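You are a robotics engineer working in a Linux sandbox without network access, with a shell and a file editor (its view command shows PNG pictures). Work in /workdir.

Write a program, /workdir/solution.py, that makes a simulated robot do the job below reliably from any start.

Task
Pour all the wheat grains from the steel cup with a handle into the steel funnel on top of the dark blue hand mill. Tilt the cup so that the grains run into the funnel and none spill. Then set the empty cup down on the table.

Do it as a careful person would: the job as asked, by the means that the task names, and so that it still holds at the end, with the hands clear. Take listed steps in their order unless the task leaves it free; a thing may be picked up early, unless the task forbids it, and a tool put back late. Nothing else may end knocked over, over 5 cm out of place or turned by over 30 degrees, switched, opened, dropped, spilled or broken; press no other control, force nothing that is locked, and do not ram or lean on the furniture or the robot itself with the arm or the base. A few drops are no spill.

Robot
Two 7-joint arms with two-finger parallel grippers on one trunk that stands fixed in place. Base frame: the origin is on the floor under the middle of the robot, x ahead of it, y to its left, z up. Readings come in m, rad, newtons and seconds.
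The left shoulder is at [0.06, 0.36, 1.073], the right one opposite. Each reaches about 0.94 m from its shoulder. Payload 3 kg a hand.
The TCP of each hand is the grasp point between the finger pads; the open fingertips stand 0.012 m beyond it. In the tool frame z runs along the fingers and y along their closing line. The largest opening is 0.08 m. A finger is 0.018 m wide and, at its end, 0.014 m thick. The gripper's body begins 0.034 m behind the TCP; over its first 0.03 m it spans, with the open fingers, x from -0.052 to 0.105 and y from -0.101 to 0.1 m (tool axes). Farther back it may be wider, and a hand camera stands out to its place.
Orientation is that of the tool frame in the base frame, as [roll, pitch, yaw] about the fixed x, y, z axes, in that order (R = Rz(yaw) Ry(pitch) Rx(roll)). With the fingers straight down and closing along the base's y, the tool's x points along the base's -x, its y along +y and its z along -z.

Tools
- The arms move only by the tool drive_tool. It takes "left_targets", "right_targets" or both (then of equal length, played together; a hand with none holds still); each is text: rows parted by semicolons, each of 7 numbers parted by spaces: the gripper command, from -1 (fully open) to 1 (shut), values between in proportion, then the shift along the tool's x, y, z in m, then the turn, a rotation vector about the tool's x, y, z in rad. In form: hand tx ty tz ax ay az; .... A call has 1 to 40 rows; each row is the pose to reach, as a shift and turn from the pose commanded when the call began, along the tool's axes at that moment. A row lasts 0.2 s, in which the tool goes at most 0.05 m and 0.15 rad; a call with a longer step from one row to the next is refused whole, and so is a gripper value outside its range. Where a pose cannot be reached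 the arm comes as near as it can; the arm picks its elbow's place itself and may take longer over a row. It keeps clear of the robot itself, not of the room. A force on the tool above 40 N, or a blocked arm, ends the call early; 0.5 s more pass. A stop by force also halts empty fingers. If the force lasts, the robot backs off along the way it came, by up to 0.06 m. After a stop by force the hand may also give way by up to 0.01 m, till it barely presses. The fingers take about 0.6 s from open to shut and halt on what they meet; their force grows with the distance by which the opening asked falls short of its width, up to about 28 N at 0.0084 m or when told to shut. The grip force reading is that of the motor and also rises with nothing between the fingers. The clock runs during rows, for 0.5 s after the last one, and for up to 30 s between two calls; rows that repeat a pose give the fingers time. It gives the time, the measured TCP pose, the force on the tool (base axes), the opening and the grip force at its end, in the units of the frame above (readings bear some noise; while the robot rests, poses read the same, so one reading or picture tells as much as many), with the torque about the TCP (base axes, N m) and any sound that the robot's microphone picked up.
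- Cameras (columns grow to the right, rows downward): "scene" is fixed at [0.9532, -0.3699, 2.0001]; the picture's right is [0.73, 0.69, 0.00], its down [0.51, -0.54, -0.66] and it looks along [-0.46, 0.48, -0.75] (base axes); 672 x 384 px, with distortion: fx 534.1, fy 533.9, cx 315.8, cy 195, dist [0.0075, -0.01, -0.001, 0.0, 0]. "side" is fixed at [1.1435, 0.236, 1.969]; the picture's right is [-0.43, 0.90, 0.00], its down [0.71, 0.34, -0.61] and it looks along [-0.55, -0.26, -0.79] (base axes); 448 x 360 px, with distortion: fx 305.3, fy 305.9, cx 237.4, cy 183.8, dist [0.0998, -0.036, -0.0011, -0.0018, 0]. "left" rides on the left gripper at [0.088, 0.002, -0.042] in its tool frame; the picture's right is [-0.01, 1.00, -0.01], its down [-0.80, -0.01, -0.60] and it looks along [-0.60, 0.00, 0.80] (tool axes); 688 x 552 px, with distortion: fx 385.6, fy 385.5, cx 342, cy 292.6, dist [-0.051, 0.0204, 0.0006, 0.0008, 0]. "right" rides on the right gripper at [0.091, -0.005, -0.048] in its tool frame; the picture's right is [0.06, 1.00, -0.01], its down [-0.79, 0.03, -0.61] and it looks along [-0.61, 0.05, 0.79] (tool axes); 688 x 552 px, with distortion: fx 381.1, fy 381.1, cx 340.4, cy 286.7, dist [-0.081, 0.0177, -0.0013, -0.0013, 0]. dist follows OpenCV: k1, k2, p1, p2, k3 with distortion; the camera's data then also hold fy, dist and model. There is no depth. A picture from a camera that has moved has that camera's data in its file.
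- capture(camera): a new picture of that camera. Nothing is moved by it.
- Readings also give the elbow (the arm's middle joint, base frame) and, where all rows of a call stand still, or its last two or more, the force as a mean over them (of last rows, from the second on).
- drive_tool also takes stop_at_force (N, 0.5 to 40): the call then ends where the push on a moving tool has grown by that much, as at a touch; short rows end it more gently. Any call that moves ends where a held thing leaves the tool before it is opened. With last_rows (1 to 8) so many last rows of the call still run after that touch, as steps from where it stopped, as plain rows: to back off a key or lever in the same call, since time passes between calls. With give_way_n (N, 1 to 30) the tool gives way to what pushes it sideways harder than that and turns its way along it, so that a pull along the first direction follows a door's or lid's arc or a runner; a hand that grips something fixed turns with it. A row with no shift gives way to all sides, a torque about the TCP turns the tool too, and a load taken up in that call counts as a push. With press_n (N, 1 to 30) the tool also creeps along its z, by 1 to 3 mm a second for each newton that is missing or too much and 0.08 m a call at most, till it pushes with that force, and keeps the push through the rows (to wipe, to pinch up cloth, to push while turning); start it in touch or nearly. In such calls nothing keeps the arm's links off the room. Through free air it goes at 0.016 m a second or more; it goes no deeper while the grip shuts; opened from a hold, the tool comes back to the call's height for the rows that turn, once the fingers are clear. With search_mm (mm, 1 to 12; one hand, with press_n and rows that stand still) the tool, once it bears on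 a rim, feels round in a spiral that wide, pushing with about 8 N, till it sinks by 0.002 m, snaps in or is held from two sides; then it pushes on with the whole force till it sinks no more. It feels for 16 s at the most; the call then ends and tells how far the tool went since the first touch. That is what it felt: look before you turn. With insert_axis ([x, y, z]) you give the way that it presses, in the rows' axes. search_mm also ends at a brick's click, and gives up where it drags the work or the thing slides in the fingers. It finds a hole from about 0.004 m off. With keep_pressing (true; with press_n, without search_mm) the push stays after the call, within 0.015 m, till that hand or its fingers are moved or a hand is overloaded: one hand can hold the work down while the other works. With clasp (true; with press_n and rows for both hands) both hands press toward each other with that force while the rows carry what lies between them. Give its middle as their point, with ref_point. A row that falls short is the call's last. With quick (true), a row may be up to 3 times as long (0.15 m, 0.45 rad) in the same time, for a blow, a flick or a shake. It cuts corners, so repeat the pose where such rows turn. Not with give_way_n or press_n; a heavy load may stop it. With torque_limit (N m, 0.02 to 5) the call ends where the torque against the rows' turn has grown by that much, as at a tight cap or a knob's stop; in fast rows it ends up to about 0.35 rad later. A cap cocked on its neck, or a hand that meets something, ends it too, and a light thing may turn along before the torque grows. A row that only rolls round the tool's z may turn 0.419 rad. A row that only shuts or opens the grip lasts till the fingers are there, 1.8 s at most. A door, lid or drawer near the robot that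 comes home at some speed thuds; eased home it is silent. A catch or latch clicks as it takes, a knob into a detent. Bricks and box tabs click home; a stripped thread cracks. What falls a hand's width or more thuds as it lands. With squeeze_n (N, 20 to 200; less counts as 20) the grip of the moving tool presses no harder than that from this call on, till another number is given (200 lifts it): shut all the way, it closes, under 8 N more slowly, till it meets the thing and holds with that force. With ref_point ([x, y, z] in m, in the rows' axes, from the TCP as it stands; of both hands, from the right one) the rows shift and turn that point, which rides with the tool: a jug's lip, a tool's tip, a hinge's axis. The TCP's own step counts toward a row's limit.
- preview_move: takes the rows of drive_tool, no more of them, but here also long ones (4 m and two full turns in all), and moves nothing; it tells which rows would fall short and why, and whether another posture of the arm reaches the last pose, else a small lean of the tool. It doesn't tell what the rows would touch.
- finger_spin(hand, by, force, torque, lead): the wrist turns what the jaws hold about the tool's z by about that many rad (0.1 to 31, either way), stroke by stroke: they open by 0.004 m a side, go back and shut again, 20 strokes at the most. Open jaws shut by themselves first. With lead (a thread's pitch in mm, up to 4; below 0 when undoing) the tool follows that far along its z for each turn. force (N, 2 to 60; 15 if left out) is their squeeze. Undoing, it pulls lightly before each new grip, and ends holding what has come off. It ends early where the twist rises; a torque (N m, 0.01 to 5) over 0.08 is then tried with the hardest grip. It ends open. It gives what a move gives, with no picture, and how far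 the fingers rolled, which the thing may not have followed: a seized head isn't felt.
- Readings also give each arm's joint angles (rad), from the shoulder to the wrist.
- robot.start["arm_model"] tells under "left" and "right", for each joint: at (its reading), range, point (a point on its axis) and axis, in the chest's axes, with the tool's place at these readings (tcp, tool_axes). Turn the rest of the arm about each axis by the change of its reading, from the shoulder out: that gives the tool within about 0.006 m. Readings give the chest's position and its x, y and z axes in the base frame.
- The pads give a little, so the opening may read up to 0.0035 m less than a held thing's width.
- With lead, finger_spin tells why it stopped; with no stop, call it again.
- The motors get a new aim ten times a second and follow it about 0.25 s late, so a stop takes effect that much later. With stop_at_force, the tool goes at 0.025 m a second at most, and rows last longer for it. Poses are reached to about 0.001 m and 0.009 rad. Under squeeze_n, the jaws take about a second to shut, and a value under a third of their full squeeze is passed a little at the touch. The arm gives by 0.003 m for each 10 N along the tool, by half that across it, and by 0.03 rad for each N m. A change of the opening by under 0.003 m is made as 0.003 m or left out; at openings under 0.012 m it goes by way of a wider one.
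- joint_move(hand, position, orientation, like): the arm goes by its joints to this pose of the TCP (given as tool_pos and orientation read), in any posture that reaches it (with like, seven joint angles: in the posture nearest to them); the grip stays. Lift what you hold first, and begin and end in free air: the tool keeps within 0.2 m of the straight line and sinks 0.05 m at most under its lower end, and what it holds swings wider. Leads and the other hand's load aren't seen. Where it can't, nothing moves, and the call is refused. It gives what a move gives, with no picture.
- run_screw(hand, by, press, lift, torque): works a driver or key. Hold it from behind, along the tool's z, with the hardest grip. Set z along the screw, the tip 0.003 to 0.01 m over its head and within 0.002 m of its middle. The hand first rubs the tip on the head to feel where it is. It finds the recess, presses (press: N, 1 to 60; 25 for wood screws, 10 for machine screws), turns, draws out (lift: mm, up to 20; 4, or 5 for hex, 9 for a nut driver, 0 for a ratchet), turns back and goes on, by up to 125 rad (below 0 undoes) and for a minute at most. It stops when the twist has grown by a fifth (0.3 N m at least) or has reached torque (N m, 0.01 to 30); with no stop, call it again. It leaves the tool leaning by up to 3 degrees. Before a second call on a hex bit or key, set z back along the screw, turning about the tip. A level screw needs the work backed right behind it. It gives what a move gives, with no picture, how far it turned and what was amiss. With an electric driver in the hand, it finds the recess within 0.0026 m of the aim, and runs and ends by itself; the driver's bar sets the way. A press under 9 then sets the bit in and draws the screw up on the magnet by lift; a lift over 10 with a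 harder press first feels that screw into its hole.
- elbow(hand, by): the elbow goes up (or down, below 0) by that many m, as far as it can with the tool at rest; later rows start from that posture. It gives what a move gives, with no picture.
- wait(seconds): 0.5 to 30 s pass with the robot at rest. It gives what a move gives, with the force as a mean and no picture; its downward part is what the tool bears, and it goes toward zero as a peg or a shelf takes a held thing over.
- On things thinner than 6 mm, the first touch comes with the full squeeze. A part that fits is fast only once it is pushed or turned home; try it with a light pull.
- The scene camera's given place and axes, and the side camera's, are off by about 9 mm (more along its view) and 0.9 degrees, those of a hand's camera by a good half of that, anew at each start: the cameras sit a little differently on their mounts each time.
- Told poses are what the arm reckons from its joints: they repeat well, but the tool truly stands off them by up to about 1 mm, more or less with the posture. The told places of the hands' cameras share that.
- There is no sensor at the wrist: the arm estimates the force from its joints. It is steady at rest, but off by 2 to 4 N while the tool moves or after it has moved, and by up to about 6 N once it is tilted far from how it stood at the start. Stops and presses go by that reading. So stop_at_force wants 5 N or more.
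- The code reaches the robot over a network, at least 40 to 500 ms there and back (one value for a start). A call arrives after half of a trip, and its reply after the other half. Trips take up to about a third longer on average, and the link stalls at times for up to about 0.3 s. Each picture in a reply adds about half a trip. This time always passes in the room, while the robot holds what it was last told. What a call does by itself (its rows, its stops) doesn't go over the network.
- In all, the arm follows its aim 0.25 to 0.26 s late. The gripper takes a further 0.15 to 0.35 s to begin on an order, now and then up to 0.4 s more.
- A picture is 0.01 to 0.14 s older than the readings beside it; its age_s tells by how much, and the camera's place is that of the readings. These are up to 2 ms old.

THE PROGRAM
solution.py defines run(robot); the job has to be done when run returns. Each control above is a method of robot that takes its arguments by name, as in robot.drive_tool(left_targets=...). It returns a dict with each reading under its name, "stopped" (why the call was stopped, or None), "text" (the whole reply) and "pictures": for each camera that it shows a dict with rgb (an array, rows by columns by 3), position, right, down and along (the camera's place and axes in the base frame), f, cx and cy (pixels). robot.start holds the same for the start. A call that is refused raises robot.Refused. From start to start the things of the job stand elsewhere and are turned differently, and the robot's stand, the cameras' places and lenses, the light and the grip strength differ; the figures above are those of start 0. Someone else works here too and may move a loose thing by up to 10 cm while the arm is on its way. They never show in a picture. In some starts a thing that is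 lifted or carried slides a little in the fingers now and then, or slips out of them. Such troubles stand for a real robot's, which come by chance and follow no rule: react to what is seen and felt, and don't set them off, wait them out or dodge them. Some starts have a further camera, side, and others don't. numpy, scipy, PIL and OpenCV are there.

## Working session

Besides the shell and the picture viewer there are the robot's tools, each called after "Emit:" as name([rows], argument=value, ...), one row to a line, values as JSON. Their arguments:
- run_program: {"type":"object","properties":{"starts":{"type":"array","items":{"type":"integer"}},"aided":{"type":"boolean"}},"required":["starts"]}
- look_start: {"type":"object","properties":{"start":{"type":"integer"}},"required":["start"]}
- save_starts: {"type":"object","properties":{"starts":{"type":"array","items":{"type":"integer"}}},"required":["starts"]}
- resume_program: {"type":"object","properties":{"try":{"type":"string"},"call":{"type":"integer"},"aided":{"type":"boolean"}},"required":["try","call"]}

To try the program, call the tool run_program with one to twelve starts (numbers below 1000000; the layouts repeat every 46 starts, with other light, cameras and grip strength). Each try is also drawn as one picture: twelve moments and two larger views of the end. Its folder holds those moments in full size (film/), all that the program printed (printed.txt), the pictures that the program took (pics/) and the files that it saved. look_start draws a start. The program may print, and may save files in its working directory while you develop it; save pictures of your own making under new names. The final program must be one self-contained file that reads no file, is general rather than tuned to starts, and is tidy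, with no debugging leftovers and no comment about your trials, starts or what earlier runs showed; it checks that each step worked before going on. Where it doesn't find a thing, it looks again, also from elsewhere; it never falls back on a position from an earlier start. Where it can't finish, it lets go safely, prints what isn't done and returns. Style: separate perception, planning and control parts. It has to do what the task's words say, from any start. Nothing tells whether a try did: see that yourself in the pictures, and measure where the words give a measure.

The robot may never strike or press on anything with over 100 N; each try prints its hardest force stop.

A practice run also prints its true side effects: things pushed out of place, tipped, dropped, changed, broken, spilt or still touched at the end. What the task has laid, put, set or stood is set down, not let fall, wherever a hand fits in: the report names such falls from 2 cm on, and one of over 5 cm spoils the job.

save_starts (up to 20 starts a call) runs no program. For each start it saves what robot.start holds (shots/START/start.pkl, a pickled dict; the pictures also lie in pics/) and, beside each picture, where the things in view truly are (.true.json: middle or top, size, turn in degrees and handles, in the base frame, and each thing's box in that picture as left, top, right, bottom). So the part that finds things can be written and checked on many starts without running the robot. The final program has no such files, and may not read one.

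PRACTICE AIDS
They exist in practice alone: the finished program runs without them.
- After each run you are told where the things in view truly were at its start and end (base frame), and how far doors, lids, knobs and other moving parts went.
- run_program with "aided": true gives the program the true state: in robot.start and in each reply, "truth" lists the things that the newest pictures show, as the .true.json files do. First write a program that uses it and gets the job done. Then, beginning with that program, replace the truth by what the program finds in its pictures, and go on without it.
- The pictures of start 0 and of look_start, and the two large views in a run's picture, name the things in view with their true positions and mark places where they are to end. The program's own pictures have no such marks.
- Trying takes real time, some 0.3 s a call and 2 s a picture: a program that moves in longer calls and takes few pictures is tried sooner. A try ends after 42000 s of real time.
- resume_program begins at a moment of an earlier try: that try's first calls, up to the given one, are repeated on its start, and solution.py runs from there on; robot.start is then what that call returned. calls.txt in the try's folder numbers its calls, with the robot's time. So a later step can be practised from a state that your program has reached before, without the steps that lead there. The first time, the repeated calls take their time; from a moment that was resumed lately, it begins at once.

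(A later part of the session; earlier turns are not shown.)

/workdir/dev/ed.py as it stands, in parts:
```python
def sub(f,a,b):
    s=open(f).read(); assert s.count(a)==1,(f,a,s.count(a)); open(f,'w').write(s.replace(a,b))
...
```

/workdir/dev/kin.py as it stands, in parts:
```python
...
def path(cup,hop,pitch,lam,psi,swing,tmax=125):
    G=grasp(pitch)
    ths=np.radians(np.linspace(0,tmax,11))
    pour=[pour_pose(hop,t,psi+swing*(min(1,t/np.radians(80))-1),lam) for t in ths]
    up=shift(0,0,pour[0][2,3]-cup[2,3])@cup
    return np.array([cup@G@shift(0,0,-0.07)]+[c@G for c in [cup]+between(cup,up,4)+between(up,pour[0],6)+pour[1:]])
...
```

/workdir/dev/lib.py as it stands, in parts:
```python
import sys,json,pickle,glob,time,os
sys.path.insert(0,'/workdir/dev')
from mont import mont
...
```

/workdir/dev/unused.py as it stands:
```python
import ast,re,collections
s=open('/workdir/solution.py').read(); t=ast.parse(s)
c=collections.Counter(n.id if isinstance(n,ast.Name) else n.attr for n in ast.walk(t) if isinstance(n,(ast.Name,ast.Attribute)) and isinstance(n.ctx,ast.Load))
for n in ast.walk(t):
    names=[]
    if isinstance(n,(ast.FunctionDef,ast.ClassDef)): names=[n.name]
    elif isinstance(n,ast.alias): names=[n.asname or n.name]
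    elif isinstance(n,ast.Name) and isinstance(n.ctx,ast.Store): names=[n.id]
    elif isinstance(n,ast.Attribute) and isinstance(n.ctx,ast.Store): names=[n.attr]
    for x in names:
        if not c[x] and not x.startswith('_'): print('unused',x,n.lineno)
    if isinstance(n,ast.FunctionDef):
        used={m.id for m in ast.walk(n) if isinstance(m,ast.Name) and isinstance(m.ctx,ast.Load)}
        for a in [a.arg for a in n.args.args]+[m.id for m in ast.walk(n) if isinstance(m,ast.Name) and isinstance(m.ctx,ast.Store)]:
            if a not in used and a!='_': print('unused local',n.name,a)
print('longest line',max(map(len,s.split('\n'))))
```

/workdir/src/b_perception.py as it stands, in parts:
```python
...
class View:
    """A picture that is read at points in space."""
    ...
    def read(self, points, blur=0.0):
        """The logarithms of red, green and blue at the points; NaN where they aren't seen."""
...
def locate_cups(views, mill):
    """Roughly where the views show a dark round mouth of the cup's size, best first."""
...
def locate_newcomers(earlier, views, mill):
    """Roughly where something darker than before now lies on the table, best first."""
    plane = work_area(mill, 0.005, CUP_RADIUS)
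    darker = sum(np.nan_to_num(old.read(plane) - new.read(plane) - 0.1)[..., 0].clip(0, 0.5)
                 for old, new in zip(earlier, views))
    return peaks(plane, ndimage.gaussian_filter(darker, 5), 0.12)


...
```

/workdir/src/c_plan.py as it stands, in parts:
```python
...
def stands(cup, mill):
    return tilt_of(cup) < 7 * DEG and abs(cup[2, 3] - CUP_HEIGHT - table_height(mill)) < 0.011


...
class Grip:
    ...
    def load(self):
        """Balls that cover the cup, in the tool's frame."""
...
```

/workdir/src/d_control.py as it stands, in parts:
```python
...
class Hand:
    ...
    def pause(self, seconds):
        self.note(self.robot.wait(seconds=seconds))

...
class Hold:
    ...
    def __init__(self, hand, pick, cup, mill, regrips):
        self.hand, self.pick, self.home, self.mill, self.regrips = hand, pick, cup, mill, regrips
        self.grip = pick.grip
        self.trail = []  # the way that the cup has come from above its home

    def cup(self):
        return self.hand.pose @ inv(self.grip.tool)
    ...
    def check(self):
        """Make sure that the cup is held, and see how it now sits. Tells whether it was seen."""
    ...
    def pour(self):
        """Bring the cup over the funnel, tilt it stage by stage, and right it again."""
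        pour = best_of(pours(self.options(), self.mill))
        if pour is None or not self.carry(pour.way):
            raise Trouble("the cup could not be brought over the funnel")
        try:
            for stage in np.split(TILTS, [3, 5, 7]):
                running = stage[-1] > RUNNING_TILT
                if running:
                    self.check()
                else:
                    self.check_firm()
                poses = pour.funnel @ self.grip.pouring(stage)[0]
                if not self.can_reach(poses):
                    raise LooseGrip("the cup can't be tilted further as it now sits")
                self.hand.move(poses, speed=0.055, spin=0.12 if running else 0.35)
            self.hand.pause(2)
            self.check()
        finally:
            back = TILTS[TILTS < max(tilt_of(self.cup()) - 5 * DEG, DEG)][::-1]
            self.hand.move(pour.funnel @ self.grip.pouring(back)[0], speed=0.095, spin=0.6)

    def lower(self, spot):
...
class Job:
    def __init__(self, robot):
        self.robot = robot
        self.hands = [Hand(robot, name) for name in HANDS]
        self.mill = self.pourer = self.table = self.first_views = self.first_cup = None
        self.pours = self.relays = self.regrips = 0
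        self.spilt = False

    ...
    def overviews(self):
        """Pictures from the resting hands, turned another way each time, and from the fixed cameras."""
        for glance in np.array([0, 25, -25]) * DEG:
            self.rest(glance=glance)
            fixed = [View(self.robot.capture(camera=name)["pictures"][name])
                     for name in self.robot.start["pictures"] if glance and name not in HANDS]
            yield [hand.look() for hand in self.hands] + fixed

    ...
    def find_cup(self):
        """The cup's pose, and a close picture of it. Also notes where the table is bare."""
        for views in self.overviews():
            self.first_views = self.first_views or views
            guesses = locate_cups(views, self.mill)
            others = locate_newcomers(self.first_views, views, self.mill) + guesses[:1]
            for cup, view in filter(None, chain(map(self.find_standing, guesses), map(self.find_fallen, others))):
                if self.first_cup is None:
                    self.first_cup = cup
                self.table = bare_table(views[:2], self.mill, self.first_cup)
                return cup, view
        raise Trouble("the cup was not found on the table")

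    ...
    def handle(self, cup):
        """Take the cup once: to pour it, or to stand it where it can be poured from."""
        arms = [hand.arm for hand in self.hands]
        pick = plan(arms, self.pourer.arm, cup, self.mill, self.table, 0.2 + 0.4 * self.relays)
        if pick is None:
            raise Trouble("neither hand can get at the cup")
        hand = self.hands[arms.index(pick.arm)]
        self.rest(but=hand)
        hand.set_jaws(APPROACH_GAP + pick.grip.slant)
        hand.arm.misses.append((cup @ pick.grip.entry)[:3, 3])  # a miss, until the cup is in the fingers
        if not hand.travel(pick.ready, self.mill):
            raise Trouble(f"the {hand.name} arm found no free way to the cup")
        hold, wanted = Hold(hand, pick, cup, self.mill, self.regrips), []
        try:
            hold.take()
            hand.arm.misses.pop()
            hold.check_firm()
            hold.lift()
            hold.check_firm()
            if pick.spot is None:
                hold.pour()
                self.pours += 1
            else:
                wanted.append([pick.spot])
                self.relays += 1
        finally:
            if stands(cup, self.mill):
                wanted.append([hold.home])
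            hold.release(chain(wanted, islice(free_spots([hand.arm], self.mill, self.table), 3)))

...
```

```bash
cd /workdir; cat src/b_perception.py | tail -n +331; grep -n "SEE\|PLAN\|stopped" runs/038_start86/log.txt | cut -c1-260 | tail -40; cat runs/038_start86/printed.txt; ls runs/038_start86
```

```text
        tones = view.read(np.array([place(axes, lines) for axes in frames]))
        tones = ndimage.grey_closing(np.nan_to_num(tones), (1, 5, 1, 1)) + 0 * tones  # closes the seams
        step = np.tanh(np.nan_to_num(tones[:, 4:] - tones[:, :-4]) / 0.2)
        merit = np.abs(ndimage.uniform_filter1d(step, 31, 2, mode="constant")).max((2, 3))
        for skew, line in np.argwhere((merit > 0.72) & (merit == ndimage.maximum_filter(merit, (29, 21)))):
            yield frames[skew][:2, 0], distances[line]


def bare_table(views, mill, cup):
    """Points of the table on the cup's side of the mill, and how far bare wood reaches round each."""
    cell = 0.004
    cup_side = mill[:2, 1] * np.sign((inv(mill) @ cup)[1, 3])
    view = max(views, key=lambda view: view.eye[:2] @ cup_side)
    top = work_area(mill, cell, 0)
    from_mill = top[..., :2] - mill[:2, 3]
    tones = ndimage.grey_closing(np.nan_to_num(view.read(top)), (5, 5, 1))
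    tones = ndimage.grey_opening(tones, (5, 5, 1))
    plain = (ndimage.morphological_gradient(tones, (3, 3, 1)).max(-1) < 0.16) & (tones[..., 0] > 0)
    for outward, distance in table_edges(view, mill):
        plain &= from_mill @ outward < distance - 0.01
    wood = np.median(blueness(tones)[plain & (norm(from_mill, axis=-1) < 0.4)])
    plain &= np.abs(blueness(tones) - wood) < 0.35
    margins = cell * ndimage.distance_transform_edt(plain) * (from_mill @ cup_side > 0)
    return top.reshape(-1, 3), margins.ravel()


4:   7.5 SEE 1 find [0.638 0.397 1.229] funnel err [-0.8 -1.4 -2.2]
6:   9.8 SEE 2 locate_cups [array([0.772, 0.464, 0.95 ])] true ([0.309, 0.923, 0.91], 0)
7:   9.8 SEE 3 locate_newcomers [] true ([0.309, 0.923, 0.91], 0)
10:  14.0 SEE 4 locate_cups [array([0.292, 0.899, 0.95 ])] true ([0.309, 0.923, 0.91], 0)
11:  14.0 SEE 5 locate_newcomers [array([0.885, 0.477, 0.904]), array([0.92 , 0.227, 0.904])] true ([0.309, 0.923, 0.91], 0)
14:  19.0 SEE 6 find [0.299 0.901 0.95 ] cup err [-0.4  0.1 -2.3]
15:  19.0 SEE 7 cup_pose yaw 67 true 67.0
16:  19.0 SEE 8 bare_table 
17:  19.0 PLAN left ease 1.00 cost 0.17 side 1 pitch 79 ang 200 spot None
24:  29.1 SEE 9 find [0.299 0.901 0.949] cup err [-0.7 -0.6 -3.3]
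25:  29.1 SEE 10 cup_again tilt 0.0 true 0 err [-1. -1. -4.]
27:  31.5 SEE 11 find [0.299 0.9   0.951] cup err [-0.5 -1.  -0.9]
28:  31.5 SEE 12 cup_again tilt 0.0 true 0 err [-0. -1. -1.]
31:  36.8 SEE 13 cup_in_hand tilt 0.8 true 0 err [ 0. -2. -3.] rot [-0.4  0.4 -0.1] pos [-32.8  12.1 -27.7]
33:  39.9 SEE 14 cup_in_hand tilt 1.1 true 0 err [ 1. -1. -3.] rot [-0.2  0.1 -0. ] pos [-32.8  12.3 -28.1]
36:  53.6 SEE 15 cup_in_hand tilt 0.3 true 1 err [ 0.  0. -3.] rot [-0.2  0.1 -0. ] pos [-32.9  12.  -27.7]
38:  58.0 SEE 16 cup_in_hand tilt 34.5 true 35 err [ 0. -1. -3.] rot [0.2 0.6 0. ] pos [-32.3  11.9 -26.7]
40:  62.2 SEE 17 cup_in_hand tilt 65.0 true 65 err [ 1.  0. -1.] rot [ 0.5 -0.5  0.1] pos [-31.9  12.  -28.1]
42:  67.6 SEE 18 cup_in_hand tilt 95.1 true 95 err [ 1.  1. -1.] rot [-0.1 -0.2 -0. ] pos [-31.3  12.5 -29.2]
45:  75.6 SEE 19 cup_in_hand tilt 124.8 true 125 err [ 2. -0. -1.] rot [0.1 0.1 0. ] pos [-31.1  12.2 -28.4]
47:  82.8 SEE 20 cup_in_hand tilt 0.6 true 0 err [ 1. -2.  1.] rot [ 0.6 -0.3  0.1] pos [-31.   12.  -29.4]
49:  96.4 drive l [0.276 0.876 1.032] q [-0.6   0.09 -0.64  2.09  0.29  0.99  1.03]  room 0.194 gap 0.0 F [-0. -0. -1.] {'stopped': 'stopped in row 20 (left hand): the held thing left the tool; the commanded pose is now the measured one', 'heard': 'thud', 'sto
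55: 106.3 SEE 21 locate_cups [] true ([0.387, 0.914, 0.894], 85)
56: 106.3 SEE 22 locate_newcomers [] true ([0.387, 0.914, 0.894], 85)
59: 109.6 SEE 23 locate_cups [] true ([0.387, 0.914, 0.894], 85)
60: 109.6 SEE 24 locate_newcomers [array([0.89 , 0.472, 0.904]), array([0.92 , 0.227, 0.904])] true ([0.387, 0.914, 0.894], 85)
64: 116.3 SEE 25 fallen_cup NONE
68: 129.7 SEE 26 fallen_cup NONE
72: 159.0 SEE 27 locate_cups [array([0.187, 0.191, 0.95 ]), array([0.766, 0.455, 0.95 ])] true ([0.387, 0.914, 0.894], 85)
73: 159.0 SEE 28 locate_newcomers [array([0.92 , 0.197, 0.904]), array([ 0.405, -0.273,  0.904])] true ([0.387, 0.914, 0.894], 85)
76: 164.5 SEE 29 find NONE
78: 166.3 SEE 30 find NONE
80: 168.1 SEE 31 find NONE
85: 175.8 SEE 32 fallen_cup NONE
93: 211.1 SEE 33 fallen_cup NONE
101: 255.3 SEE 34 fallen_cup NONE
While setting the cup down: the cup has slipped out of the fingers.
Not done: the cup was not found on the table. The cup has been poured.
calls.txt
film
film.png
log.txt
pics
printed.txt
rec
solution.py
```

```bash
cd /workdir; cat dev/ed.py; cat dev/build.sh; cat src/c_plan.py
```

```text
def sub(f,a,b):
    s=open(f).read(); assert s.count(a)==1,(f,a,s.count(a)); open(f,'w').write(s.replace(a,b))
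def cut(f,a,b,new):
    s=open(f).read(); assert s.count(a)==1,(a,s.count(a)); i=s.index(a); j=s.index(b,i) if b else len(s); open(f,'w').write(s[:i]+new+s[j:])
A,B,C,D=['/workdir/src/'+n+'.py' for n in ('a_head','b_perception','c_plan','d_control')]
#!/bin/bash
cd /workdir; cat src/[a-d]_*.py > solution.py; [ "$1" = final ] || cat dev/hooks.py >> solution.py; python3 -m py_compile solution.py && wc -l solution.py
# --------------------------------------------------------------------------------------
# Planning
# --------------------------------------------------------------------------------------

HOVER = 0.19  # the straight approach begins so far behind the grip
STANDOFF = 0.07  # the hand looks at the cup from so far behind the grip
LIFT = 0.11  # the foot of a carried cup clears bowls and the like
BERTH = 0.04  # the hand keeps so far from the mill
POUR_BERTH = 0.016  # and so far while it pours
TILTS = np.array([0, 20, 35, 50, 65, 80, 95, 110, 125]) * DEG
RUNNING_TILT = 65 * DEG  # from here on the grains may run, and the cup is tilted slowly
SWING = 90 * DEG  # the cup turns so far about the vertical as it tilts, which spares the wrist
LIP_ANGLE = 135 * DEG  # round the rim, from the fingers to the lip
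FINGERTIP = 0.012  # beyond the TCP
HAND_BALLS = np.array(  # x, y, z, radius in the tool's frame; the fingers come first
    [[0, 0, -0.012, 0.024]]
    + [[0, y, -0.052, 0.018] for y in np.linspace(-0.085, 0.085, 9)]
    + [[0, y, -0.080, 0.033] for y in np.linspace(-0.072, 0.072, 5)]
    + [[0.09, 0, -0.046, 0.024], [0.068, 0, -0.075, 0.015], [0.048, 0, -0.1, 0.015]]
    + [[-0.035, 0, -0.06, 0.025], [0, 0, -0.13, 0.065]]
    + [[0, 0, z, 0.052] for z in (-0.17, -0.21, -0.25)])


def funnel_distance(points):
    """Distance of points in the funnel's frame from the funnel, taken as solid."""
    out = np.hypot(points[..., 0], points[..., 1]) - FUNNEL_RADIUS
    height = points[..., 2]
    slope = unit(FUNNEL_NECK - [FUNNEL_RADIUS, 0])
    by_the_rim = (out > 0) & (out * slope[0] + height * slope[1] < 0)
    return np.where(by_the_rim, np.hypot(out, height),
                    np.maximum(height, height * slope[0] - out * slope[1]))


def mill_distance(mill, points):
    local = place(inv(mill), points)
    distance = funnel_distance(local)
    for first, second, radius in MILL_PARTS.values():
        line, offset = np.subtract(second, first), local - first
        share = np.clip(offset @ line / (line @ line), 0, 1)
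        distance = np.minimum(distance, norm(offset - share[..., None] * line, axis=-1) - radius)
    return distance


def stands(cup, mill):
    return tilt_of(cup) < 7 * DEG and abs(cup[2, 3] - CUP_HEIGHT - table_height(mill)) < 0.011


@dataclass
class Grip:
    """A pinch on the cup's wall. The cup's frame has its x toward the handle."""
    tool: np.ndarray  # the tool's pose in the frame of the held cup
    entry: np.ndarray  # the same before the fingers shut
    slant: float  # the wall then takes up so much more of the gap between them
    side: int  # +1 where the fingers point anticlockwise round the rim, else -1

    @classmethod
    def at(cls, angle, side, pitch, lean=0.0):
        """The pinch at this angle from the handle: fingers pitched down, as deep as the palm allows.

        Where the hand leans outward, the cup swings about the outer fingertip and into line
        with the fingers as they shut.
        """
        depth = 0.034 * np.sin(pitch) - 0.019 * np.cos(pitch) - 0.002
        rise = min((depth + FINGERTIP) * (1 - np.cos(lean)), depth / 2)
        slant = (depth + FINGERTIP - rise) * np.tan(lean)
        wall = turn("z", angle) @ shift(CUP_INNER_RADIUS, -0.001 * side, 0) @ turn("y", CUP_TAPER)
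        pinch = shift(0, 0, -depth) @ turn("yz", [-np.pi / 2 - pitch, -side * np.pi / 2])
        return cls(wall @ pinch, wall @ turn("y", lean) @ shift(slant / 2, 0, rise) @ pinch, slant, side)

    def depth(self):
        """How far the middle of the pads lies below the rim."""
        return -self.tool[2, 3]

    def load(self):
        """Balls that cover the cup, in the tool's frame."""
        rim = np.c_[CUP_RADIUS * spokes(10), np.full(10, 0.003)]
        foot = np.c_[CUP_FOOT_RADIUS * spokes(10) - CUP_HEIGHT * UP, np.full(10, 0.002)]
        body = [[0, 0, -0.025, 0.038], [0, 0, -0.05, 0.036]]
        handle = np.insert(HANDLE_LINE[1:-1], 3, HANDLE_ROD + 0.003, axis=1)
        balls = np.vstack([rim, foot, body, handle])
        return np.c_[place(inv(self.tool), balls[:, :3]), balls[:, 3]]

    def pouring(self, tilts):
        """Tool poses in the funnel's frame that pour along its x, and the heights of the lip.

        The lip comes in sideways, from over the open table, well before the grains reach it.
        It stays as low as cup and hand can go without touching the funnel.
        """
        lip = turn("z", bearing(self.tool[:3, 3]) + self.side * LIP_ANGLE) @ shift(CUP_RADIUS, 0, 0)
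        aheads = np.interp(tilts / DEG, [80, 125], [-0.02, -0.014])
        asides = self.side * np.interp(tilts / DEG, [0, 35, 50, 65, 80], [0.17, 0.13, 0.07, 0.015, 0])
        swings = -self.side * np.interp(tilts, [0, RUNNING_TILT], [SWING, 0])
        poses = np.array([shift(ahead, aside, 0) @ turn("yz", [tilt, swing]) @ inv(lip) @ self.tool
                          for ahead, aside, tilt, swing in zip(aheads, asides, tilts, swings)])
        balls = np.vstack([HAND_BALLS, self.load()])
        levels = np.arange(0.022, 0.16, 0.003)
        centres = place(poses, balls[:, :3])[:, None] + levels[:, None, None] * UP
        clear = (funnel_distance(centres) - balls[:, 3]).min(-1) > POUR_BERTH
        clear[:, -1] = True
        heights = np.maximum(levels[clear.argmax(1)], 0.02 + CUP_HEIGHT * np.cos(tilts))
        poses[:, 2, 3] += heights
        return poses, heights


def grips(cup):
    """The pinches at which the pads lie flat on the wall, each with a cost.

    A pinch holds best when it is deep and the handle's weight doesn't twist it. A cup that
    lies on its side is taken from above, by the top of its wall.
    """
    if tilt_of(cup) < 50 * DEG:
        angle_costs = {54: 0.15, 90: 0.04, 126: 0.0, 162: 0.0, 198: 0.04, 234: 0.15, 270: 0.5}
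        pitch_costs = {48: 0.7, 54: 0.45, 62: 0.25, 71: 0.1, 80: 0.0}
        for angle, side, pitch in product(angle_costs, (1, -1), pitch_costs):
            yield Grip.at(-side * angle * DEG, side, pitch * DEG), angle_costs[angle] + pitch_costs[pitch]
    elif tilt_of(cup) < 100 * DEG:
        lean_costs = {50: 0.0, 56: 0.3, 62: 0.6}
        for aside, side, lean in product((0, 20, -20), (1, -1), lean_costs):
            grip = Grip.at(bearing(cup[2]) + aside * DEG, side, 80 * DEG, lean * DEG)
            yield grip, abs(aside) / 100 + lean_costs[lean]


class Arm:
    """Kinematics of one arm. Its methods work on whole batches of postures."""

    def __init__(self, start, name):
        model = start["arm_model"][name]
        chest = frame(np.transpose(start["chest axes"]), start["chest position"])
        self.name = name
        self.zero = np.array(model["at"])
        self.low, self.high = np.array(model["range"]).T
        self.low[3] = max(self.low[3], 0.5)  # the elbow is straight here
        self.points = place(chest, model["point"])
        self.axes = unit(np.array(model["axis"]) @ chest[:3, :3].T)
        self.cross = np.array([np.cross(np.eye(3), axis) for axis in self.axes])
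        self.tool = chest @ frame(np.transpose(model["tool_axes"]), model["tcp"])
        self.shoulder = self.points[0]
        self.misses = []  # points at which this arm failed to take the cup

    def forward(self, joints):
        """Tool poses, and a point on each joint's axis with that axis."""
        pose = np.tile(np.eye(4), (len(joints), 1, 1))
        points, axes = [], []
        for point, axis, cross, angle in zip(self.points, self.axes, self.cross, (joints - self.zero).T):
            points.append(pose[:, :3, :3] @ point + pose[:, :3, 3])
            axes.append(pose[:, :3, :3] @ axis)
            angle = angle[:, None, None]
            pose[:, :3, :3] @= np.eye(3) + np.sin(angle) * cross + (1 - np.cos(angle)) * (cross @ cross)
            pose[:, :3, 3] = points[-1] - pose[:, :3, :3] @ point
        return pose @ self.tool, np.stack(points, 1), np.stack(axes, 1)

    def solve(self, goals, joints, steps=6):
        """Postures near the given ones that reach the goals, and by how much they miss."""
        middle, half = (self.low + self.high) / 2, (self.high - self.low) / 2
        for left in range(steps, -1, -1):
            tool, points, axes = self.forward(joints)
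            spin = Rotation.from_matrix(goals[:, :3, :3] @ tool[:, :3, :3].transpose(0, 2, 1)).as_rotvec()
            error = np.c_[goals[:, :3, 3] - tool[:, :3, 3], 0.25 * spin][..., None]
            if left == 0:
                return joints, norm(error[..., 0], axis=1)
            rates = np.concatenate([np.cross(axes, tool[:, None, :3, 3] - points), 0.25 * axes], 2)
            jacobian = rates.transpose(0, 2, 1)
            off = ((joints - middle) / half)[..., None]
            relax = -(0.04 * off + 0.2 * off ** 7) * (left > 2)
            push = np.linalg.solve(jacobian @ rates + 2e-4 * np.eye(6), error - jacobian @ relax)
            step = (rates @ push + relax)[..., 0]
            step /= np.maximum(1, np.abs(step).max(1, keepdims=True) / 0.4)
            joints = np.clip(joints + step, self.low, self.high)

    def slack(self, joints):
        return np.minimum(joints - self.low, self.high - joints).min(-1)

    def postures(self, goals):
        """For each goal, the elbow-up posture that stays farthest from the joints' ends."""
        found = [self.solve(goals, np.tile([0, 0.3, 0, 1.8, 0, 1.0, roll], (len(goals), 1)), 25)
                 for roll in (-2.6, -0.8, 1.0)]
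        best = np.argmax([self.slack(joints) - 100 * miss for joints, miss in found], 0)
        return np.array([joints for joints, _ in found])[best, np.arange(len(goals))]

    def room(self, joints, mill, loads=None):
        """The least gap between the arm with its load and the mill, the table or a shoulder."""
        tool, points, axes = self.forward(joints)
        elbow, wrist = points[:, 3], points[:, 5]
        links = np.stack([elbow + s * (wrist - elbow) for s in (0, 0.3, 0.55, 0.8, 1)]
                         + [wrist + s * axes[:, 5] for s in (-0.06, 0.06)], 1)
        hand = place(tool, HAND_BALLS[:, :3])
        table, radii = table_height(mill), HAND_BALLS[:, 3]
        from_shoulder = np.maximum(np.abs(hand) - np.abs(self.shoulder), [-1, -1, 0])
        gaps = [mill_distance(mill, links) - 0.085, links[..., 2] - table - 0.11, mill_distance(mill, hand) - radii,
                (hand[..., 2] - radii - table)[:, 1:], norm(from_shoulder, axis=-1) - radii - 0.13]
        if loads is not None:
            gaps.append(mill_distance(mill, place(tool, loads[..., :3])) - loads[..., 3])
        return np.concatenate(gaps, 1).min(1)

    def follow(self, paths, joints, mill, loads=None, berth=BERTH):
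        """Try paths of tool poses: the last postures, and each path's ease, from 0 to 1.

        Ease is 1 far from the joints' ends and with the whole berth kept from obstacles.
        It is below 0 for a path that can't be driven.
        """
        paths = np.asarray(paths)
        joints = np.broadcast_to(joints, (len(paths), 7)).copy()
        ease = np.ones(len(paths))
        for goals in paths.transpose(1, 0, 2, 3):
            live = np.flatnonzero(ease > 0)
            if not len(live):
                break
            joints[live], miss = self.solve(goals[live], joints[live])
            room = self.room(joints[live], mill, None if loads is None else loads[live])
            now = np.minimum((self.slack(joints[live]) - 0.05) / 0.4, (room / berth - 0.35) / 0.65)
            ease[live] = np.where(miss < 0.003, np.minimum(ease[live], now), -1)
        return joints, ease


def carry(start, end, long_way, bulge, arch, count=10):
    """Tool poses that take the cup from one pose to another, turning it about the vertical.

    The way bows out to its left by bulge. With an arch of -1 it keeps low, with 1 high.
    """
    spin = bearing((end[:3, :3] @ start[:3, :3].T)[:, 0])
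    spin -= long_way * np.copysign(2 * np.pi, spin)
    way = end[:3, 3] - start[:3, 3]
    aside = np.cross(UP, way) / max(norm(way[:2]), 1e-6)
    poses = between(start, frame(turn("z", -spin)[:3, :3] @ end[:3, :3], end[:3, 3]), count)
    for pose, share in zip(poses, np.arange(1, count + 1) / count):
        pose[:3, :3] = turn("z", spin * share)[:3, :3] @ pose[:3, :3]
        pose[:3, 3] += (4 * bulge * aside + arch * abs(way[2]) * UP) * share * (1 - share)
    return poses


@dataclass
class Pick:
    """One way to take the cup, and what is then done with it."""
    arm: Arm
    grip: Grip
    cost: float
    ease: float
    ready: np.ndarray  # posture where the approach begins
    lifted: np.ndarray  # posture after the lift
    way: np.ndarray = None  # tool poses that carry the cup on from there
    funnel: np.ndarray = None  # the funnel's frame turned along the pour, if the cup is poured
    spot: np.ndarray = None  # where the cup is stood, if it is only moved

    def worth(self):
        return self.ease - self.cost


def best_of(options):
    return max((pick for pick in options if pick and pick.ease > 0), key=Pick.worth, default=None)


def pick_path(grasp):
    """Tool poses for approach, grasp and lift."""
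    return ([grasp @ shift(0, 0, -back) for back in (HOVER, STANDOFF, 0)]
            + between(grasp, shift(0, 0, LIFT) @ grasp, 2))


def picks(arm, cup, mill):
    """The ways in which this arm can take and lift the cup, best first."""
    options, costs = zip(*grips(cup))
    paths = np.array([pick_path(cup @ grip.entry) for grip in options])
    costs = np.add(costs, sum(0.4 * (norm(paths[:, 2, :3, 3] - miss, axis=1) < 0.03) for miss in arm.misses))
    ready = arm.postures(paths[:, 0])
    lifted, ease = arm.follow(paths, ready, mill)
    found = [Pick(arm, options[i], costs[i], ease[i], ready[i], lifted[i]) for i in np.flatnonzero(ease > 0)]
    return sorted(found, key=Pick.worth, reverse=True)


def carried_on(options, sequels, mill, berth):
    """One arm's picks, each with the best way to where its sequel of tool poses begins."""
    if not options:
        return []
    arm = options[0].arm
    styles = {(False, 0, -1): 0, (False, 0, 0): 0.03, (False, 0, 1): 0.06,
              (True, 0, 1): 0.15, (False, 0.1, 1): 0.15, (False, -0.1, 1): 0.15}
    lifted = np.array([pick.lifted for pick in options])
    ways = np.array([carry(start, sequel[0], *style)
                     for start, sequel in zip(arm.forward(lifted)[0], sequels) for style in styles])
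    loads = np.repeat([pick.grip.load() for pick in options], len(styles), 0)
    joints, ease = arm.follow(ways, np.repeat(lifted, len(styles), 0), mill, loads, berth=0.025)
    best = (ease.reshape(-1, len(styles)) - list(styles.values())).argmax(1) + len(styles) * np.arange(len(options))
    ease = np.minimum(ease[best], arm.follow(sequels, joints[best], mill, berth=berth)[1])
    effort = 0.03 * norm(joints[best] - lifted, axis=1)
    return [replace(pick, way=ways[best[i]], ease=min(pick.ease, ease[i]), cost=pick.cost + effort[i])
            for i, pick in enumerate(options)]


def pours(options, mill):
    """One arm's picks, each carried on to the few pours that come easiest to its grip."""
    if not options:
        return []
    arm = options[0].arm
    frames = mill @ yaws(30)
    paths = np.array([frames[:, None] @ pick.grip.pouring(TILTS)[0] for pick in options])
    flat = np.concatenate(paths)
    ease = arm.follow(flat, arm.postures(flat[:, 0]), mill, berth=POUR_BERTH)[1].reshape(len(options), -1)
    amid = ease + 0.1 * ndimage.gaussian_filter1d(ease.clip(0), 1.5, mode="wrap")
    chosen = [(i, j, rank) for i in range(len(options))
              for rank, j in enumerate(np.argsort(-amid[i])[:4]) if ease[i, j] > 0]
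    return carried_on([replace(options[i], funnel=frames[j], cost=options[i].cost + 0.02 * rank)
                       for i, j, rank in chosen], [paths[i, j] for i, j, _ in chosen], mill, POUR_BERTH)


def moves(options, spots, mill):
    """For each spot that can be reached, the best of one arm's picks that stands the cup there."""
    pairs = [replace(pick, spot=spot) for spot in spots for pick in options]
    pairs = carried_on(pairs, [pick_path(pick.spot @ pick.grip.tool)[::-1] for pick in pairs], mill, BERTH)
    return list(filter(None, (best_of(pick for pick in pairs if pick.spot is spot) for spot in spots)))


def plan_pour(arm, cup, mill):
    """The best pick that leads straight on to a pour from a low lip, or None."""
    options = []
    for pick in picks(arm, cup, mill):
        drop = pick.grip.pouring(TILTS[-4:-1])[1].max()
        if drop < 0.055:
            options.append(replace(pick, cost=pick.cost + 20 * max(0, drop - 0.044)))
    return best_of(pours(sorted(options, key=Pick.worth, reverse=True)[:30], mill))


def free_spots(arms, mill, table):
    """Lists of poses for the cup, one for each bare spot that the arms are likely to reach."""
    points, margins = table
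    reach = np.max([norm(points[:, :2] - arm.shoulder[:2], axis=1) for arm in arms], 0)
    crowding = (0.18 - mill_distance(mill, points + CUP_HEIGHT * UP)).clip(0)
    merit = margins.clip(0, 0.085) - 0.5 * (reach - 0.7).clip(0) - 0.6 * crowding
    usable = margins > CUP_RADIUS + 0.015
    while usable.any():
        spot = points[usable][merit[usable].argmax()]
        usable &= norm(points - spot, axis=1) > 0.06
        poses = [shift(*spot + CUP_HEIGHT * UP) @ turn("z", yaw) for yaw in np.arange(12) * 150 * DEG]
        tips = [place(pose, [HANDLE_LINE[:, 0].max(), 0, -CUP_HEIGHT]) for pose in poses]
        yield [pose for pose, tip in zip(poses, tips) if margins[norm(points - tip, axis=1).argmin()] > 0.015]


def plan_relay(arms, pourer, cup, mill, table):
    """The best pick that stands the cup where the pourer easily pours it from, or None."""
    options = max((picks(arm, cup, mill)[:24] for arm in arms), key=lambda found: sum(pick.ease for pick in found))
    found = []
    for spots in islice(free_spots(arms, mill, table), 5):
        for move in sorted(moves(options, spots, mill), key=lambda move: -round(move.worth(), 1)):
            pour = plan_pour(pourer, move.spot, mill)
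            if pour:
                found.append(replace(move, cost=move.cost / 2 + 1 - pour.worth()))
                if pour.worth() > 0.85 and move.ease > 0.8 * options[0].ease:
                    return found[-1]
    return best_of(found)


def plan_rescue(arms, cup, mill, table):
    """The best pick that stands a fallen cup on the table again, or None."""
    found = []
    for arm in arms:
        options = picks(arm, cup, mill)[:16]
        for spots in islice(free_spots([arm], mill, table), 3):
            found += moves(options, spots, mill)
    return best_of(found)


def plan(arms, pourer, cup, mill, table, relay_cost):
    """Pour from where the cup stands, unless moving it first makes things that much easier."""
    if not stands(cup, mill):
        return plan_rescue(arms, cup, mill, table)
    pour = plan_pour(pourer, cup, mill)
    if pour and pour.worth() > 0.9 - relay_cost:
        return pour
    relay = plan_relay(arms, pourer, cup, mill, table)
    return best_of([pour, relay and replace(relay, cost=relay.cost + relay_cost)])


def rest_posture(arm, glance=0.0):
    """High up before the shoulder, out of the other arm's way, with the table in view."""
    outward = np.sign(arm.shoulder[1])
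    pose = shift(*arm.shoulder + [0.26, 0.09 * outward, 0.38]) @ turn("yz", [np.pi, (glance - 35 * DEG) * outward])
    return arm.solve(pose[None], arm.zero[None], 30)[0][0]


def viewpoints(arm, joints, mount, target, distance, mill):
    """Postures from which the hand's camera sees a point from above, each from another side."""
    sight = place(mount, [0, 0, distance])[0]
    poses = np.array([shift(*target) @ turn("yz", [-np.pi / 2 - pitch, heading]) @ shift(*-sight)
                      for pitch in np.array([20, 35, 53, 71, 86]) * DEG for heading in np.arange(0, 360, 20) * DEG])
    postures, ease = arm.follow(poses[:, None], arm.postures(poses), mill, berth=0.08)
    eyes = (poses @ mount)[:, :3, 3]
    sightlines = target + np.linspace(0.3, 1, 8)[:, None] * (eyes - target)[:, None]
    usable = (ease > 0.2) & (mill_distance(mill, sightlines).min(1) > 0.04)
    merit = ease + 2 * unit(eyes - target)[:, 2] - 0.1 * norm(postures - joints, axis=1)
    while usable.any():
        best = np.where(usable, merit, -np.inf).argmax()
        usable &= norm(eyes - eyes[best], axis=1) > 0.06
        yield postures[best]


def routes(arm, start, goal, mill):
    """Ways between two postures that keep clear of mill and table, shortest first."""
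    count = 400
    detours = np.linspace(0, 0.7, count)[:, None] * np.random.default_rng(0).normal(size=(count, 7))
    vias = np.clip((start + goal) / 2 + detours, arm.low + 0.1, arm.high - 0.1)
    ways = np.concatenate([np.linspace(start, vias, 10, False, axis=1), np.linspace(vias, goal, 11, axis=1)], 1)
    room = arm.room(ways.reshape(-1, 7), mill).reshape(count, -1)
    height = arm.forward(ways.reshape(-1, 7))[0][:, 2, 3].reshape(count, -1) - table_height(mill)
    at_ends = min(room[0, 0], room[0, -1])
    clear = ((room.min(1) > min(0.07, 0.8 * at_ends, at_ends) - 0.002)
             & (height.min(1) > min(0.27, height[0, 0], height[0, -1]) - 0.02))
    for i in np.flatnonzero(clear):
        length = np.abs(np.diff(ways[i], axis=0)).sum(0).max()
        stride = 20 if i == 0 and length < 1 else 10 if length < 2 else 5
        yield ways[i, stride::stride]
```

View /workdir/runs/038_start86/film.png

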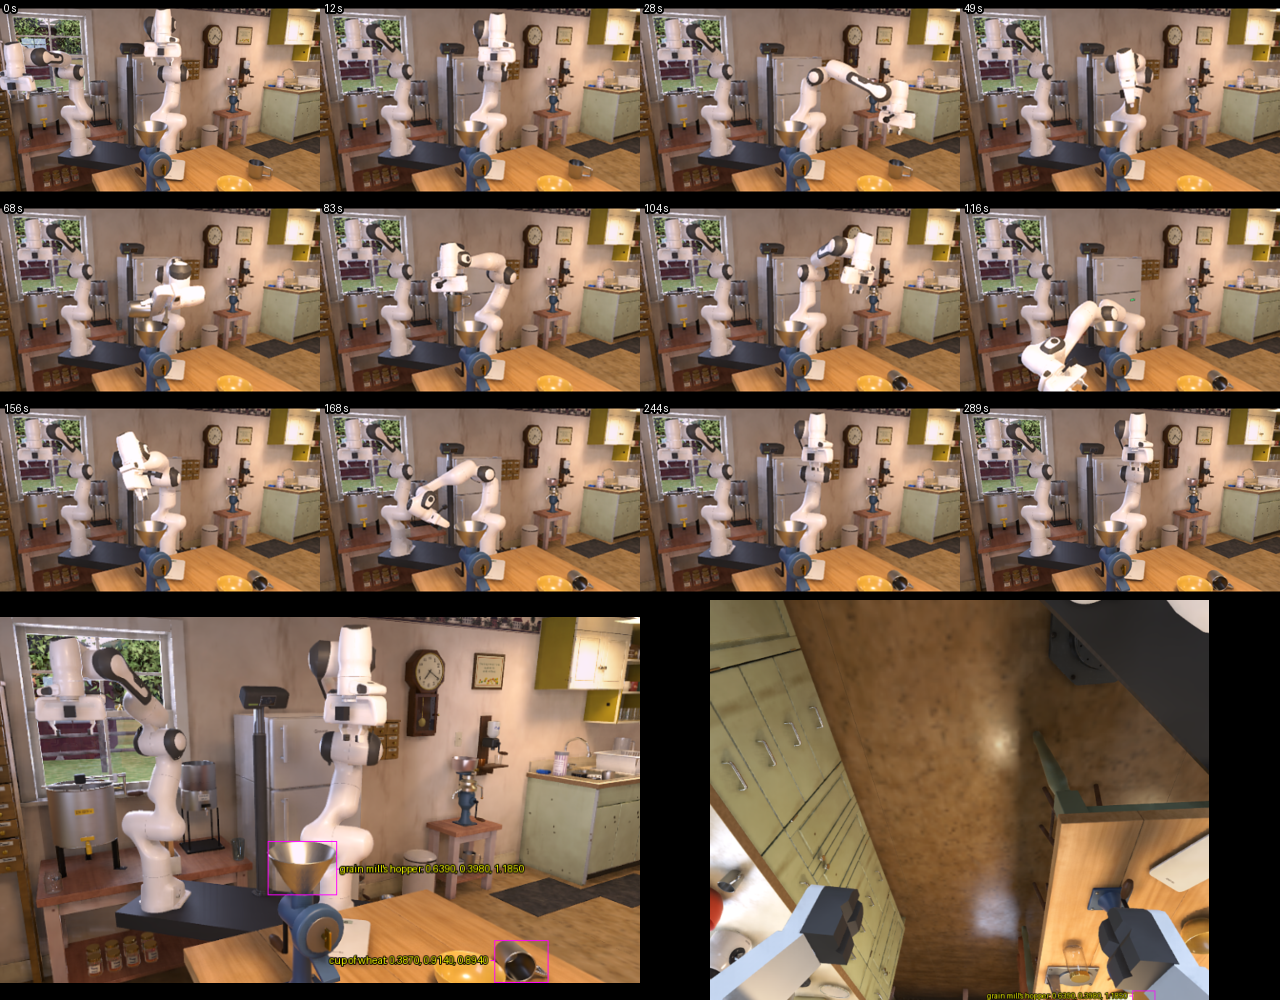

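```bash
cd /workdir; cp -r src dev/src_038; cat > /tmp/e.py <<'EOF'
import sys; sys.path.insert(0,'/workdir/dev')
from ed import *
sub(D,'''        self.trail = []  # the way that the cup has come from above its home
''','''        self.trail = []  # the way that the cup has come from above its home
        self.emptied = False
''')
sub(D,'''            self.hand.pause(2)
            self.check()
        finally:''','''            self.hand.pause(2)
            self.check()
            self.emptied = True
        finally:''')
sub(D,'''                hold.pour()
                self.pours += 1
            else:''','''                hold.pour()
            else:''')
sub(D,'''        finally:
            if stands(cup, self.mill):
''','''        finally:
            self.pours += hold.emptied
            if stands(cup, self.mill):
''')
sub(D,'''        self.mill = self.pourer = self.table = self.first_views = self.first_cup = None
''','''        self.mill = self.pourer = self.table = self.first_cup = None
        self.first_views = {}  # for each glance, the table before anything was moved
''')
sub(D,'''        for views in self.overviews():
            self.first_views = self.first_views or views
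            guesses = locate_cups(views, self.mill)
            others = locate_newcomers(self.first_views, views, self.mill) + guesses[:1]
''','''        for glance, views in enumerate(self.overviews()):
            if self.first_cup is None:
                self.first_views[glance] = views
            earlier = self.first_views.get(glance, self.first_views[0])
            guesses = locate_cups(views, self.mill)
            others = locate_newcomers(earlier, views, self.mill) + guesses[:1]
''')
EOF
python3 /tmp/e.py && dev/build.sh; grep -n "first_views" dev/hooks.py
```

```text
1331 solution.py
```

Emit:
run_program(starts=[86,188], aided=true)

```text
start 86: the program ran to its end; ended at 150 s after 77 calls; force stops 0; side effects: none; picture: runs/039_start86/film.png
truly, at the start (base frame, m): cup of wheat middle [0.309, 0.923, 0.91], turned 67.0 degrees; grain mill's hopper middle [0.639, 0.398, 1.185], turned 43.0 degrees
truly, at the end (base frame, m): cup of wheat middle [0.308, 0.923, 0.91], turned 66.0 degrees; grain mill's hopper middle [0.639, 0.398, 1.185], turned 43.0 degrees
truly, parts that move: grain mill crank turns from 0 (shut) to 360 (open) degrees: 0 at the start, 0 to 0 on the way, 0 at the end; burr screw turns from 0 (shut) to 90 (open) degrees: 0 at the start, 0 to 0 on the way, 0 at the end; grain mill crank grip turns from 0 (shut) to 360 (open) degrees: 0 at the start, 0 to 0 on the way, 0 at the end; table left south drawer slides from 0 (shut) to 288 (open) mm: 0 at the start, 0 to 0 on the way, 0 at the end
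The wheat is in the funnel and the empty cup stands on the table.

start 188: the program ran to its end; ended at 295 s after 116 calls; force stops 0; side effects: none; picture: runs/039_start188/film.png
truly, at the start (base frame, m): cup of wheat middle [0.775, 0.228, 0.893], turned -15.0 degrees; grain mill's hopper middle [0.61, -0.265, 1.168], turned -41.0 degrees
truly, at the end (base frame, m): cup of wheat middle [0.75, -0.023, 0.893], turned -120.0 degrees; grain mill's hopper middle [0.61, -0.265, 1.168], turned -41.0 degrees
truly, parts that move: burr screw turns from 0 (shut) to 90 (open) degrees: 0 at the start, 0 to 0 on the way, 0 at the end; grain mill crank turns from 0 (shut) to 360 (open) degrees: 0 at the start, 0 to 0 on the way, 0 at the end; kitchen scale tare button slides from 0 (shut) to 2 (open) mm: -0 at the start, -0 to -0 on the way, -0 at the end; grain mill crank grip turns from 0 (shut) to 360 (open) degrees: 0 at the start, 0 to 0 on the way, 0 at the end; table left south drawer slides from 0 (shut) to 288 (open) mm: 0 at the start, 0 to 0 on the way, 0 at the end
Gripping anew, because the cup has slid toward the fingertips.
The wheat is in the funnel and the empty cup stands on the table.
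```

```bash
cd /workdir; diff -r src dev/src_038; ls runs/038_start86/rec | head -50; cat dev/hooks.py; cat dev/py
```

```text
diff -r src/d_control.py dev/src_038/d_control.py
98d97
<         self.emptied = False
174d172
<             self.emptied = True
227,228c225
<         self.mill = self.pourer = self.table = self.first_cup = None
<         self.first_views = {}  # for each glance, the table before anything was moved
---
>         self.mill = self.pourer = self.table = self.first_views = self.first_cup = None
297,300c294,295
<         for glance, views in enumerate(self.overviews()):
<             if self.first_cup is None:
<                 self.first_views[glance] = views
<             earlier = self.first_views.get(glance, self.first_views[0])
---
>         for views in self.overviews():
>             self.first_views = self.first_views or views
302c297
<             others = locate_newcomers(earlier, views, self.mill) + guesses[:1]
---
>             others = locate_newcomers(self.first_views, views, self.mill) + guesses[:1]
347a343
>                 self.pours += 1
352d347
<             self.pours += hold.emptied
001_find.pkl
002_locate_cups.pkl
003_locate_newcomers.pkl
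004_locate_cups.pkl
005_locate_newcomers.pkl
006_find.pkl
007_cup_pose.pkl
008_bare_table.pkl
009_find.pkl
010_cup_again.pkl
011_find.pkl
012_cup_again.pkl
013_cup_in_hand.pkl
014_cup_in_hand.pkl
015_cup_in_hand.pkl
016_cup_in_hand.pkl
017_cup_in_hand.pkl
018_cup_in_hand.pkl
019_cup_in_hand.pkl
020_cup_in_hand.pkl
021_locate_cups.pkl
022_locate_newcomers.pkl
023_locate_cups.pkl
024_locate_newcomers.pkl
025_fallen_cup.pkl
026_fallen_cup.pkl
027_locate_cups.pkl
028_locate_newcomers.pkl
029_find.pkl
030_find.pkl
031_find.pkl
032_fallen_cup.pkl
033_fallen_cup.pkl
034_fallen_cup.pkl


# ---- dev hooks
import pickle as _pk, time as _time, functools as _ft, os as _os
_LOG=open('log.txt','w'); _S={'truth':None,'n':0,'t':0}
np.set_printoptions(precision=3,suppress=True,linewidth=200)
def _log(*a): print('%6.1f'%_S['t'],*a,file=_LOG,flush=True)
def _pack(a):
    if isinstance(a,View):
        d=dict(a.__dict__); d['rgb']=cv2.imencode('.png',a.rgb.astype(np.uint8))[1]; d['hidden']=cv2.imencode('.png',a.hidden)[1]; return ('view',d)
    if isinstance(a,Rim): return 'CUP' if a.radius<0.05 else 'FUNNEL'
    if isinstance(a,list): return [_pack(x) for x in a]
    return a
def _tr(k):
    t=[t for t in _S['truth'] or [] if k in t['name']]; return t[0] if t else None
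def _rec(name,f):
    def g(*a):
        r=f(*a); _S['n']+=1; _os.makedirs('rec',exist_ok=True)
        _pk.dump((name,[_pack(x) for x in a],None if name=='bare_table' else r,_S['truth']),open('rec/%03d_%s.pkl'%(_S['n'],name),'wb'))
        c=_tr('wheat'); h=_tr('hopper'); note=''
        if r is None: note='NONE'
        elif name=='find':
            note=str(r)
            if a[0].radius>0.05 and h: note+=' funnel err %s'%((r-[*h['centre'][:2],h['foot_top_z'][1]])*1000).round(1)
            elif a[0].radius<0.05 and c:
                y=c['yaw']*DEG; note+=' cup err %s'%((r-[c['centre'][0]-0.0235*np.cos(y),c['centre'][1]-0.0235*np.sin(y),c['foot_top_z'][1]])*1000).round(1)
        elif name=='cup_pose': note='yaw %.0f true %s'%(bearing(r[:3,0])/DEG,c and c['yaw'])
        elif name=='cup_in_hand': note='tilt %.1f true %s err %s rot %s pos %s'%(tilt_of(a[1]@r)/DEG,c and c['tilt'],c and ((place(a[1]@r,[[0.0235,0,-0.0425]])[0]-c['centre'])*1000).round(),(Rotation.from_matrix(r[:3,:3]@a[2][:3,:3].T).as_rotvec()/DEG).round(1),(inv(r)[:3,3]*1000).round(1))
        elif name in('fallen_cup','cup_again'): note='tilt %.1f true %s err %s'%(tilt_of(r)/DEG,c and c['tilt'],c and ((place(r,[[0.0235,0,-0.0425]])[0]-c['centre'])*1000).round())
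        elif name.startswith('locate_'): note='%s true %s'%(r,c and (c['centre'],c['tilt']))
        elif name=='holds_grain': note=str(r)
        _log('SEE',_S['n'],name,note); return r
    return g
Rim.find=_rec('find',Rim.find)
for _n in ('fallen_cup','cup_again','locate_newcomers','cup_pose','cup_in_hand','holds_grain','locate_cups','bare_table'): globals()[_n]=_rec(_n,globals()[_n])
_plan=plan
def plan(*a):
    p=_plan(*a); _S['mill']=a[3]
    _log('PLAN',p and '%s ease %.2f cost %.2f side %d pitch %d ang %d spot %s'%(p.arm.name,p.ease,p.cost,p.grip.side,round(np.arcsin(-p.grip.tool[2,2])/DEG),round(-p.grip.side*bearing(p.grip.tool[:3,3])/DEG)%360,None if p.spot is None else p.spot[:3,3]))
    return p
class _Spy:
    def __init__(s,r): s._r=r; s.start=r.start; s.Refused=r.Refused
    def __getattr__(s,n):
        f=getattr(s._r,n)
        def g(**k):
            try: r=f(**k)
            except s.Refused as e: _log('REFUSED',n,e); raise
            if n=='capture': _S['truth']=r.get('truth'); return r
            _S['t']=r.get('time_s',_S['t'])
            h=k.get('hand') or ('left' if 'left_targets' in k else 'right')
            ex={a:b for a,b in r.items() if not a.startswith(('left_','right_','chest')) and a not in('text','truth','pictures','time_s') and 'allow' not in a and b}
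            _log(n[:5],h[0],np.array(r[h+'_tool_pos']),'q',np.round(r[h+'_joint angles'],2),'dq %.2f'%np.abs(np.subtract(k['like'],r[h+'_joint angles'])).max() if 'like' in k else '','room %.3f'%Arm(s.start,h).room(np.array([r[h+'_joint angles']]),_S['mill'])[0] if 'mill' in _S else '','gap',r[h+'_finger_gap'],'F',np.round(r[h+'_contact_force']),ex or '')
            return r
        return g
_run=run
def run(robot): _run(_Spy(robot))
_cr=Hold.can_reach
def _cr2(self,poses):
    r=_cr(self,poses)
    if not r: _log('CANTREACH')
    return r
Hold.can_reach=_cr2
#!/bin/bash
PYTHONPATH=$PYTHONPATH:/workdir/dev exec python3 "$@"
```

```bash
cd /workdir; grep -ln "def unpack\|def load" dev/*.py; cat > dev/t_86.py <<'EOF'
import pickle, glob, numpy as np, cv2
ns={}
exec(''.join(open(f).read() for f in sorted(glob.glob('/workdir/src/[a-d]_*.py'))), globals())
def unp(a):
    if isinstance(a,tuple) and a and isinstance(a[0],str) and a[0]=='view':
        v=View.__new__(View); d=dict(a[1]); d['rgb']=cv2.imdecode(d['rgb'],-1).astype(np.float32); d['hidden']=cv2.imdecode(d['hidden'],-1); v.__dict__=d; return v
    if isinstance(a,list): return [unp(x) for x in a]
    return a
def rec(n): 
    r=pickle.load(open(glob.glob('/workdir/runs/038_start86/rec/%03d_*'%n)[0],'rb')); return [unp(x) for x in r[1]]
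before,mill=rec(4); after,_=rec(23)
print('true (0.387,0.914)', locate_newcomers(before,after,mill))
EOF
dev/py dev/t_86.py
```

```text
dev/cam.py
dev/final_037.py
dev/final_candidate.py
dev/lib.py
dev/solution_009.py
true (0.387,0.914) [array([0.4       , 0.9015607 , 0.90425905])]
```

```bash
cd /workdir; dev/build.sh final; python3 dev/unused.py; cp solution.py dev/final_040.py; cp -r src dev/src_040; grep -n "truth\|open(\|pickle" solution.py; ls runs | sed 's/.*start//' | sort -n | uniq | tail -5; ls shots | sort -n | tail -3; cat dev/v_end2.py
```

```text
1269 solution.py
unused run 1259
longest line 118
170
171
178
188
242
253
254
255
from lib import *
ims=[]
for d in sorted(glob.glob(f'runs/{sys.argv[1]}_start*'),key=lambda d:int(d.split('start')[1])):
    P=sorted(p for p in glob.glob(d+'/pics/*') if p.endswith(('.png','.jpg')))
    for p,R in ((P[-3],95),(P[-1],170)):
        im=cv2.imread(p); c=json.load(open(os.path.splitext(p)[0]+'.json')); x,y=int(c['cx']),int(c['cy']); R=int(R*c['f']/385)
        im=cv2.resize(im[max(0,y-R):y+R,max(0,x-R):x+R],(170,170),interpolation=cv2.INTER_AREA)
        cv2.putText(im,d.split('start')[1],(2,14),0,0.5,(0,255,255),1); ims.append(im)
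ims+=[0*ims[0]]*(-len(ims)%8)
cv2.imwrite(f'viz/end{sys.argv[1]}.png',np.vstack([np.hstack(ims[i:i+8]) for i in range(0,len(ims),8)]))
```

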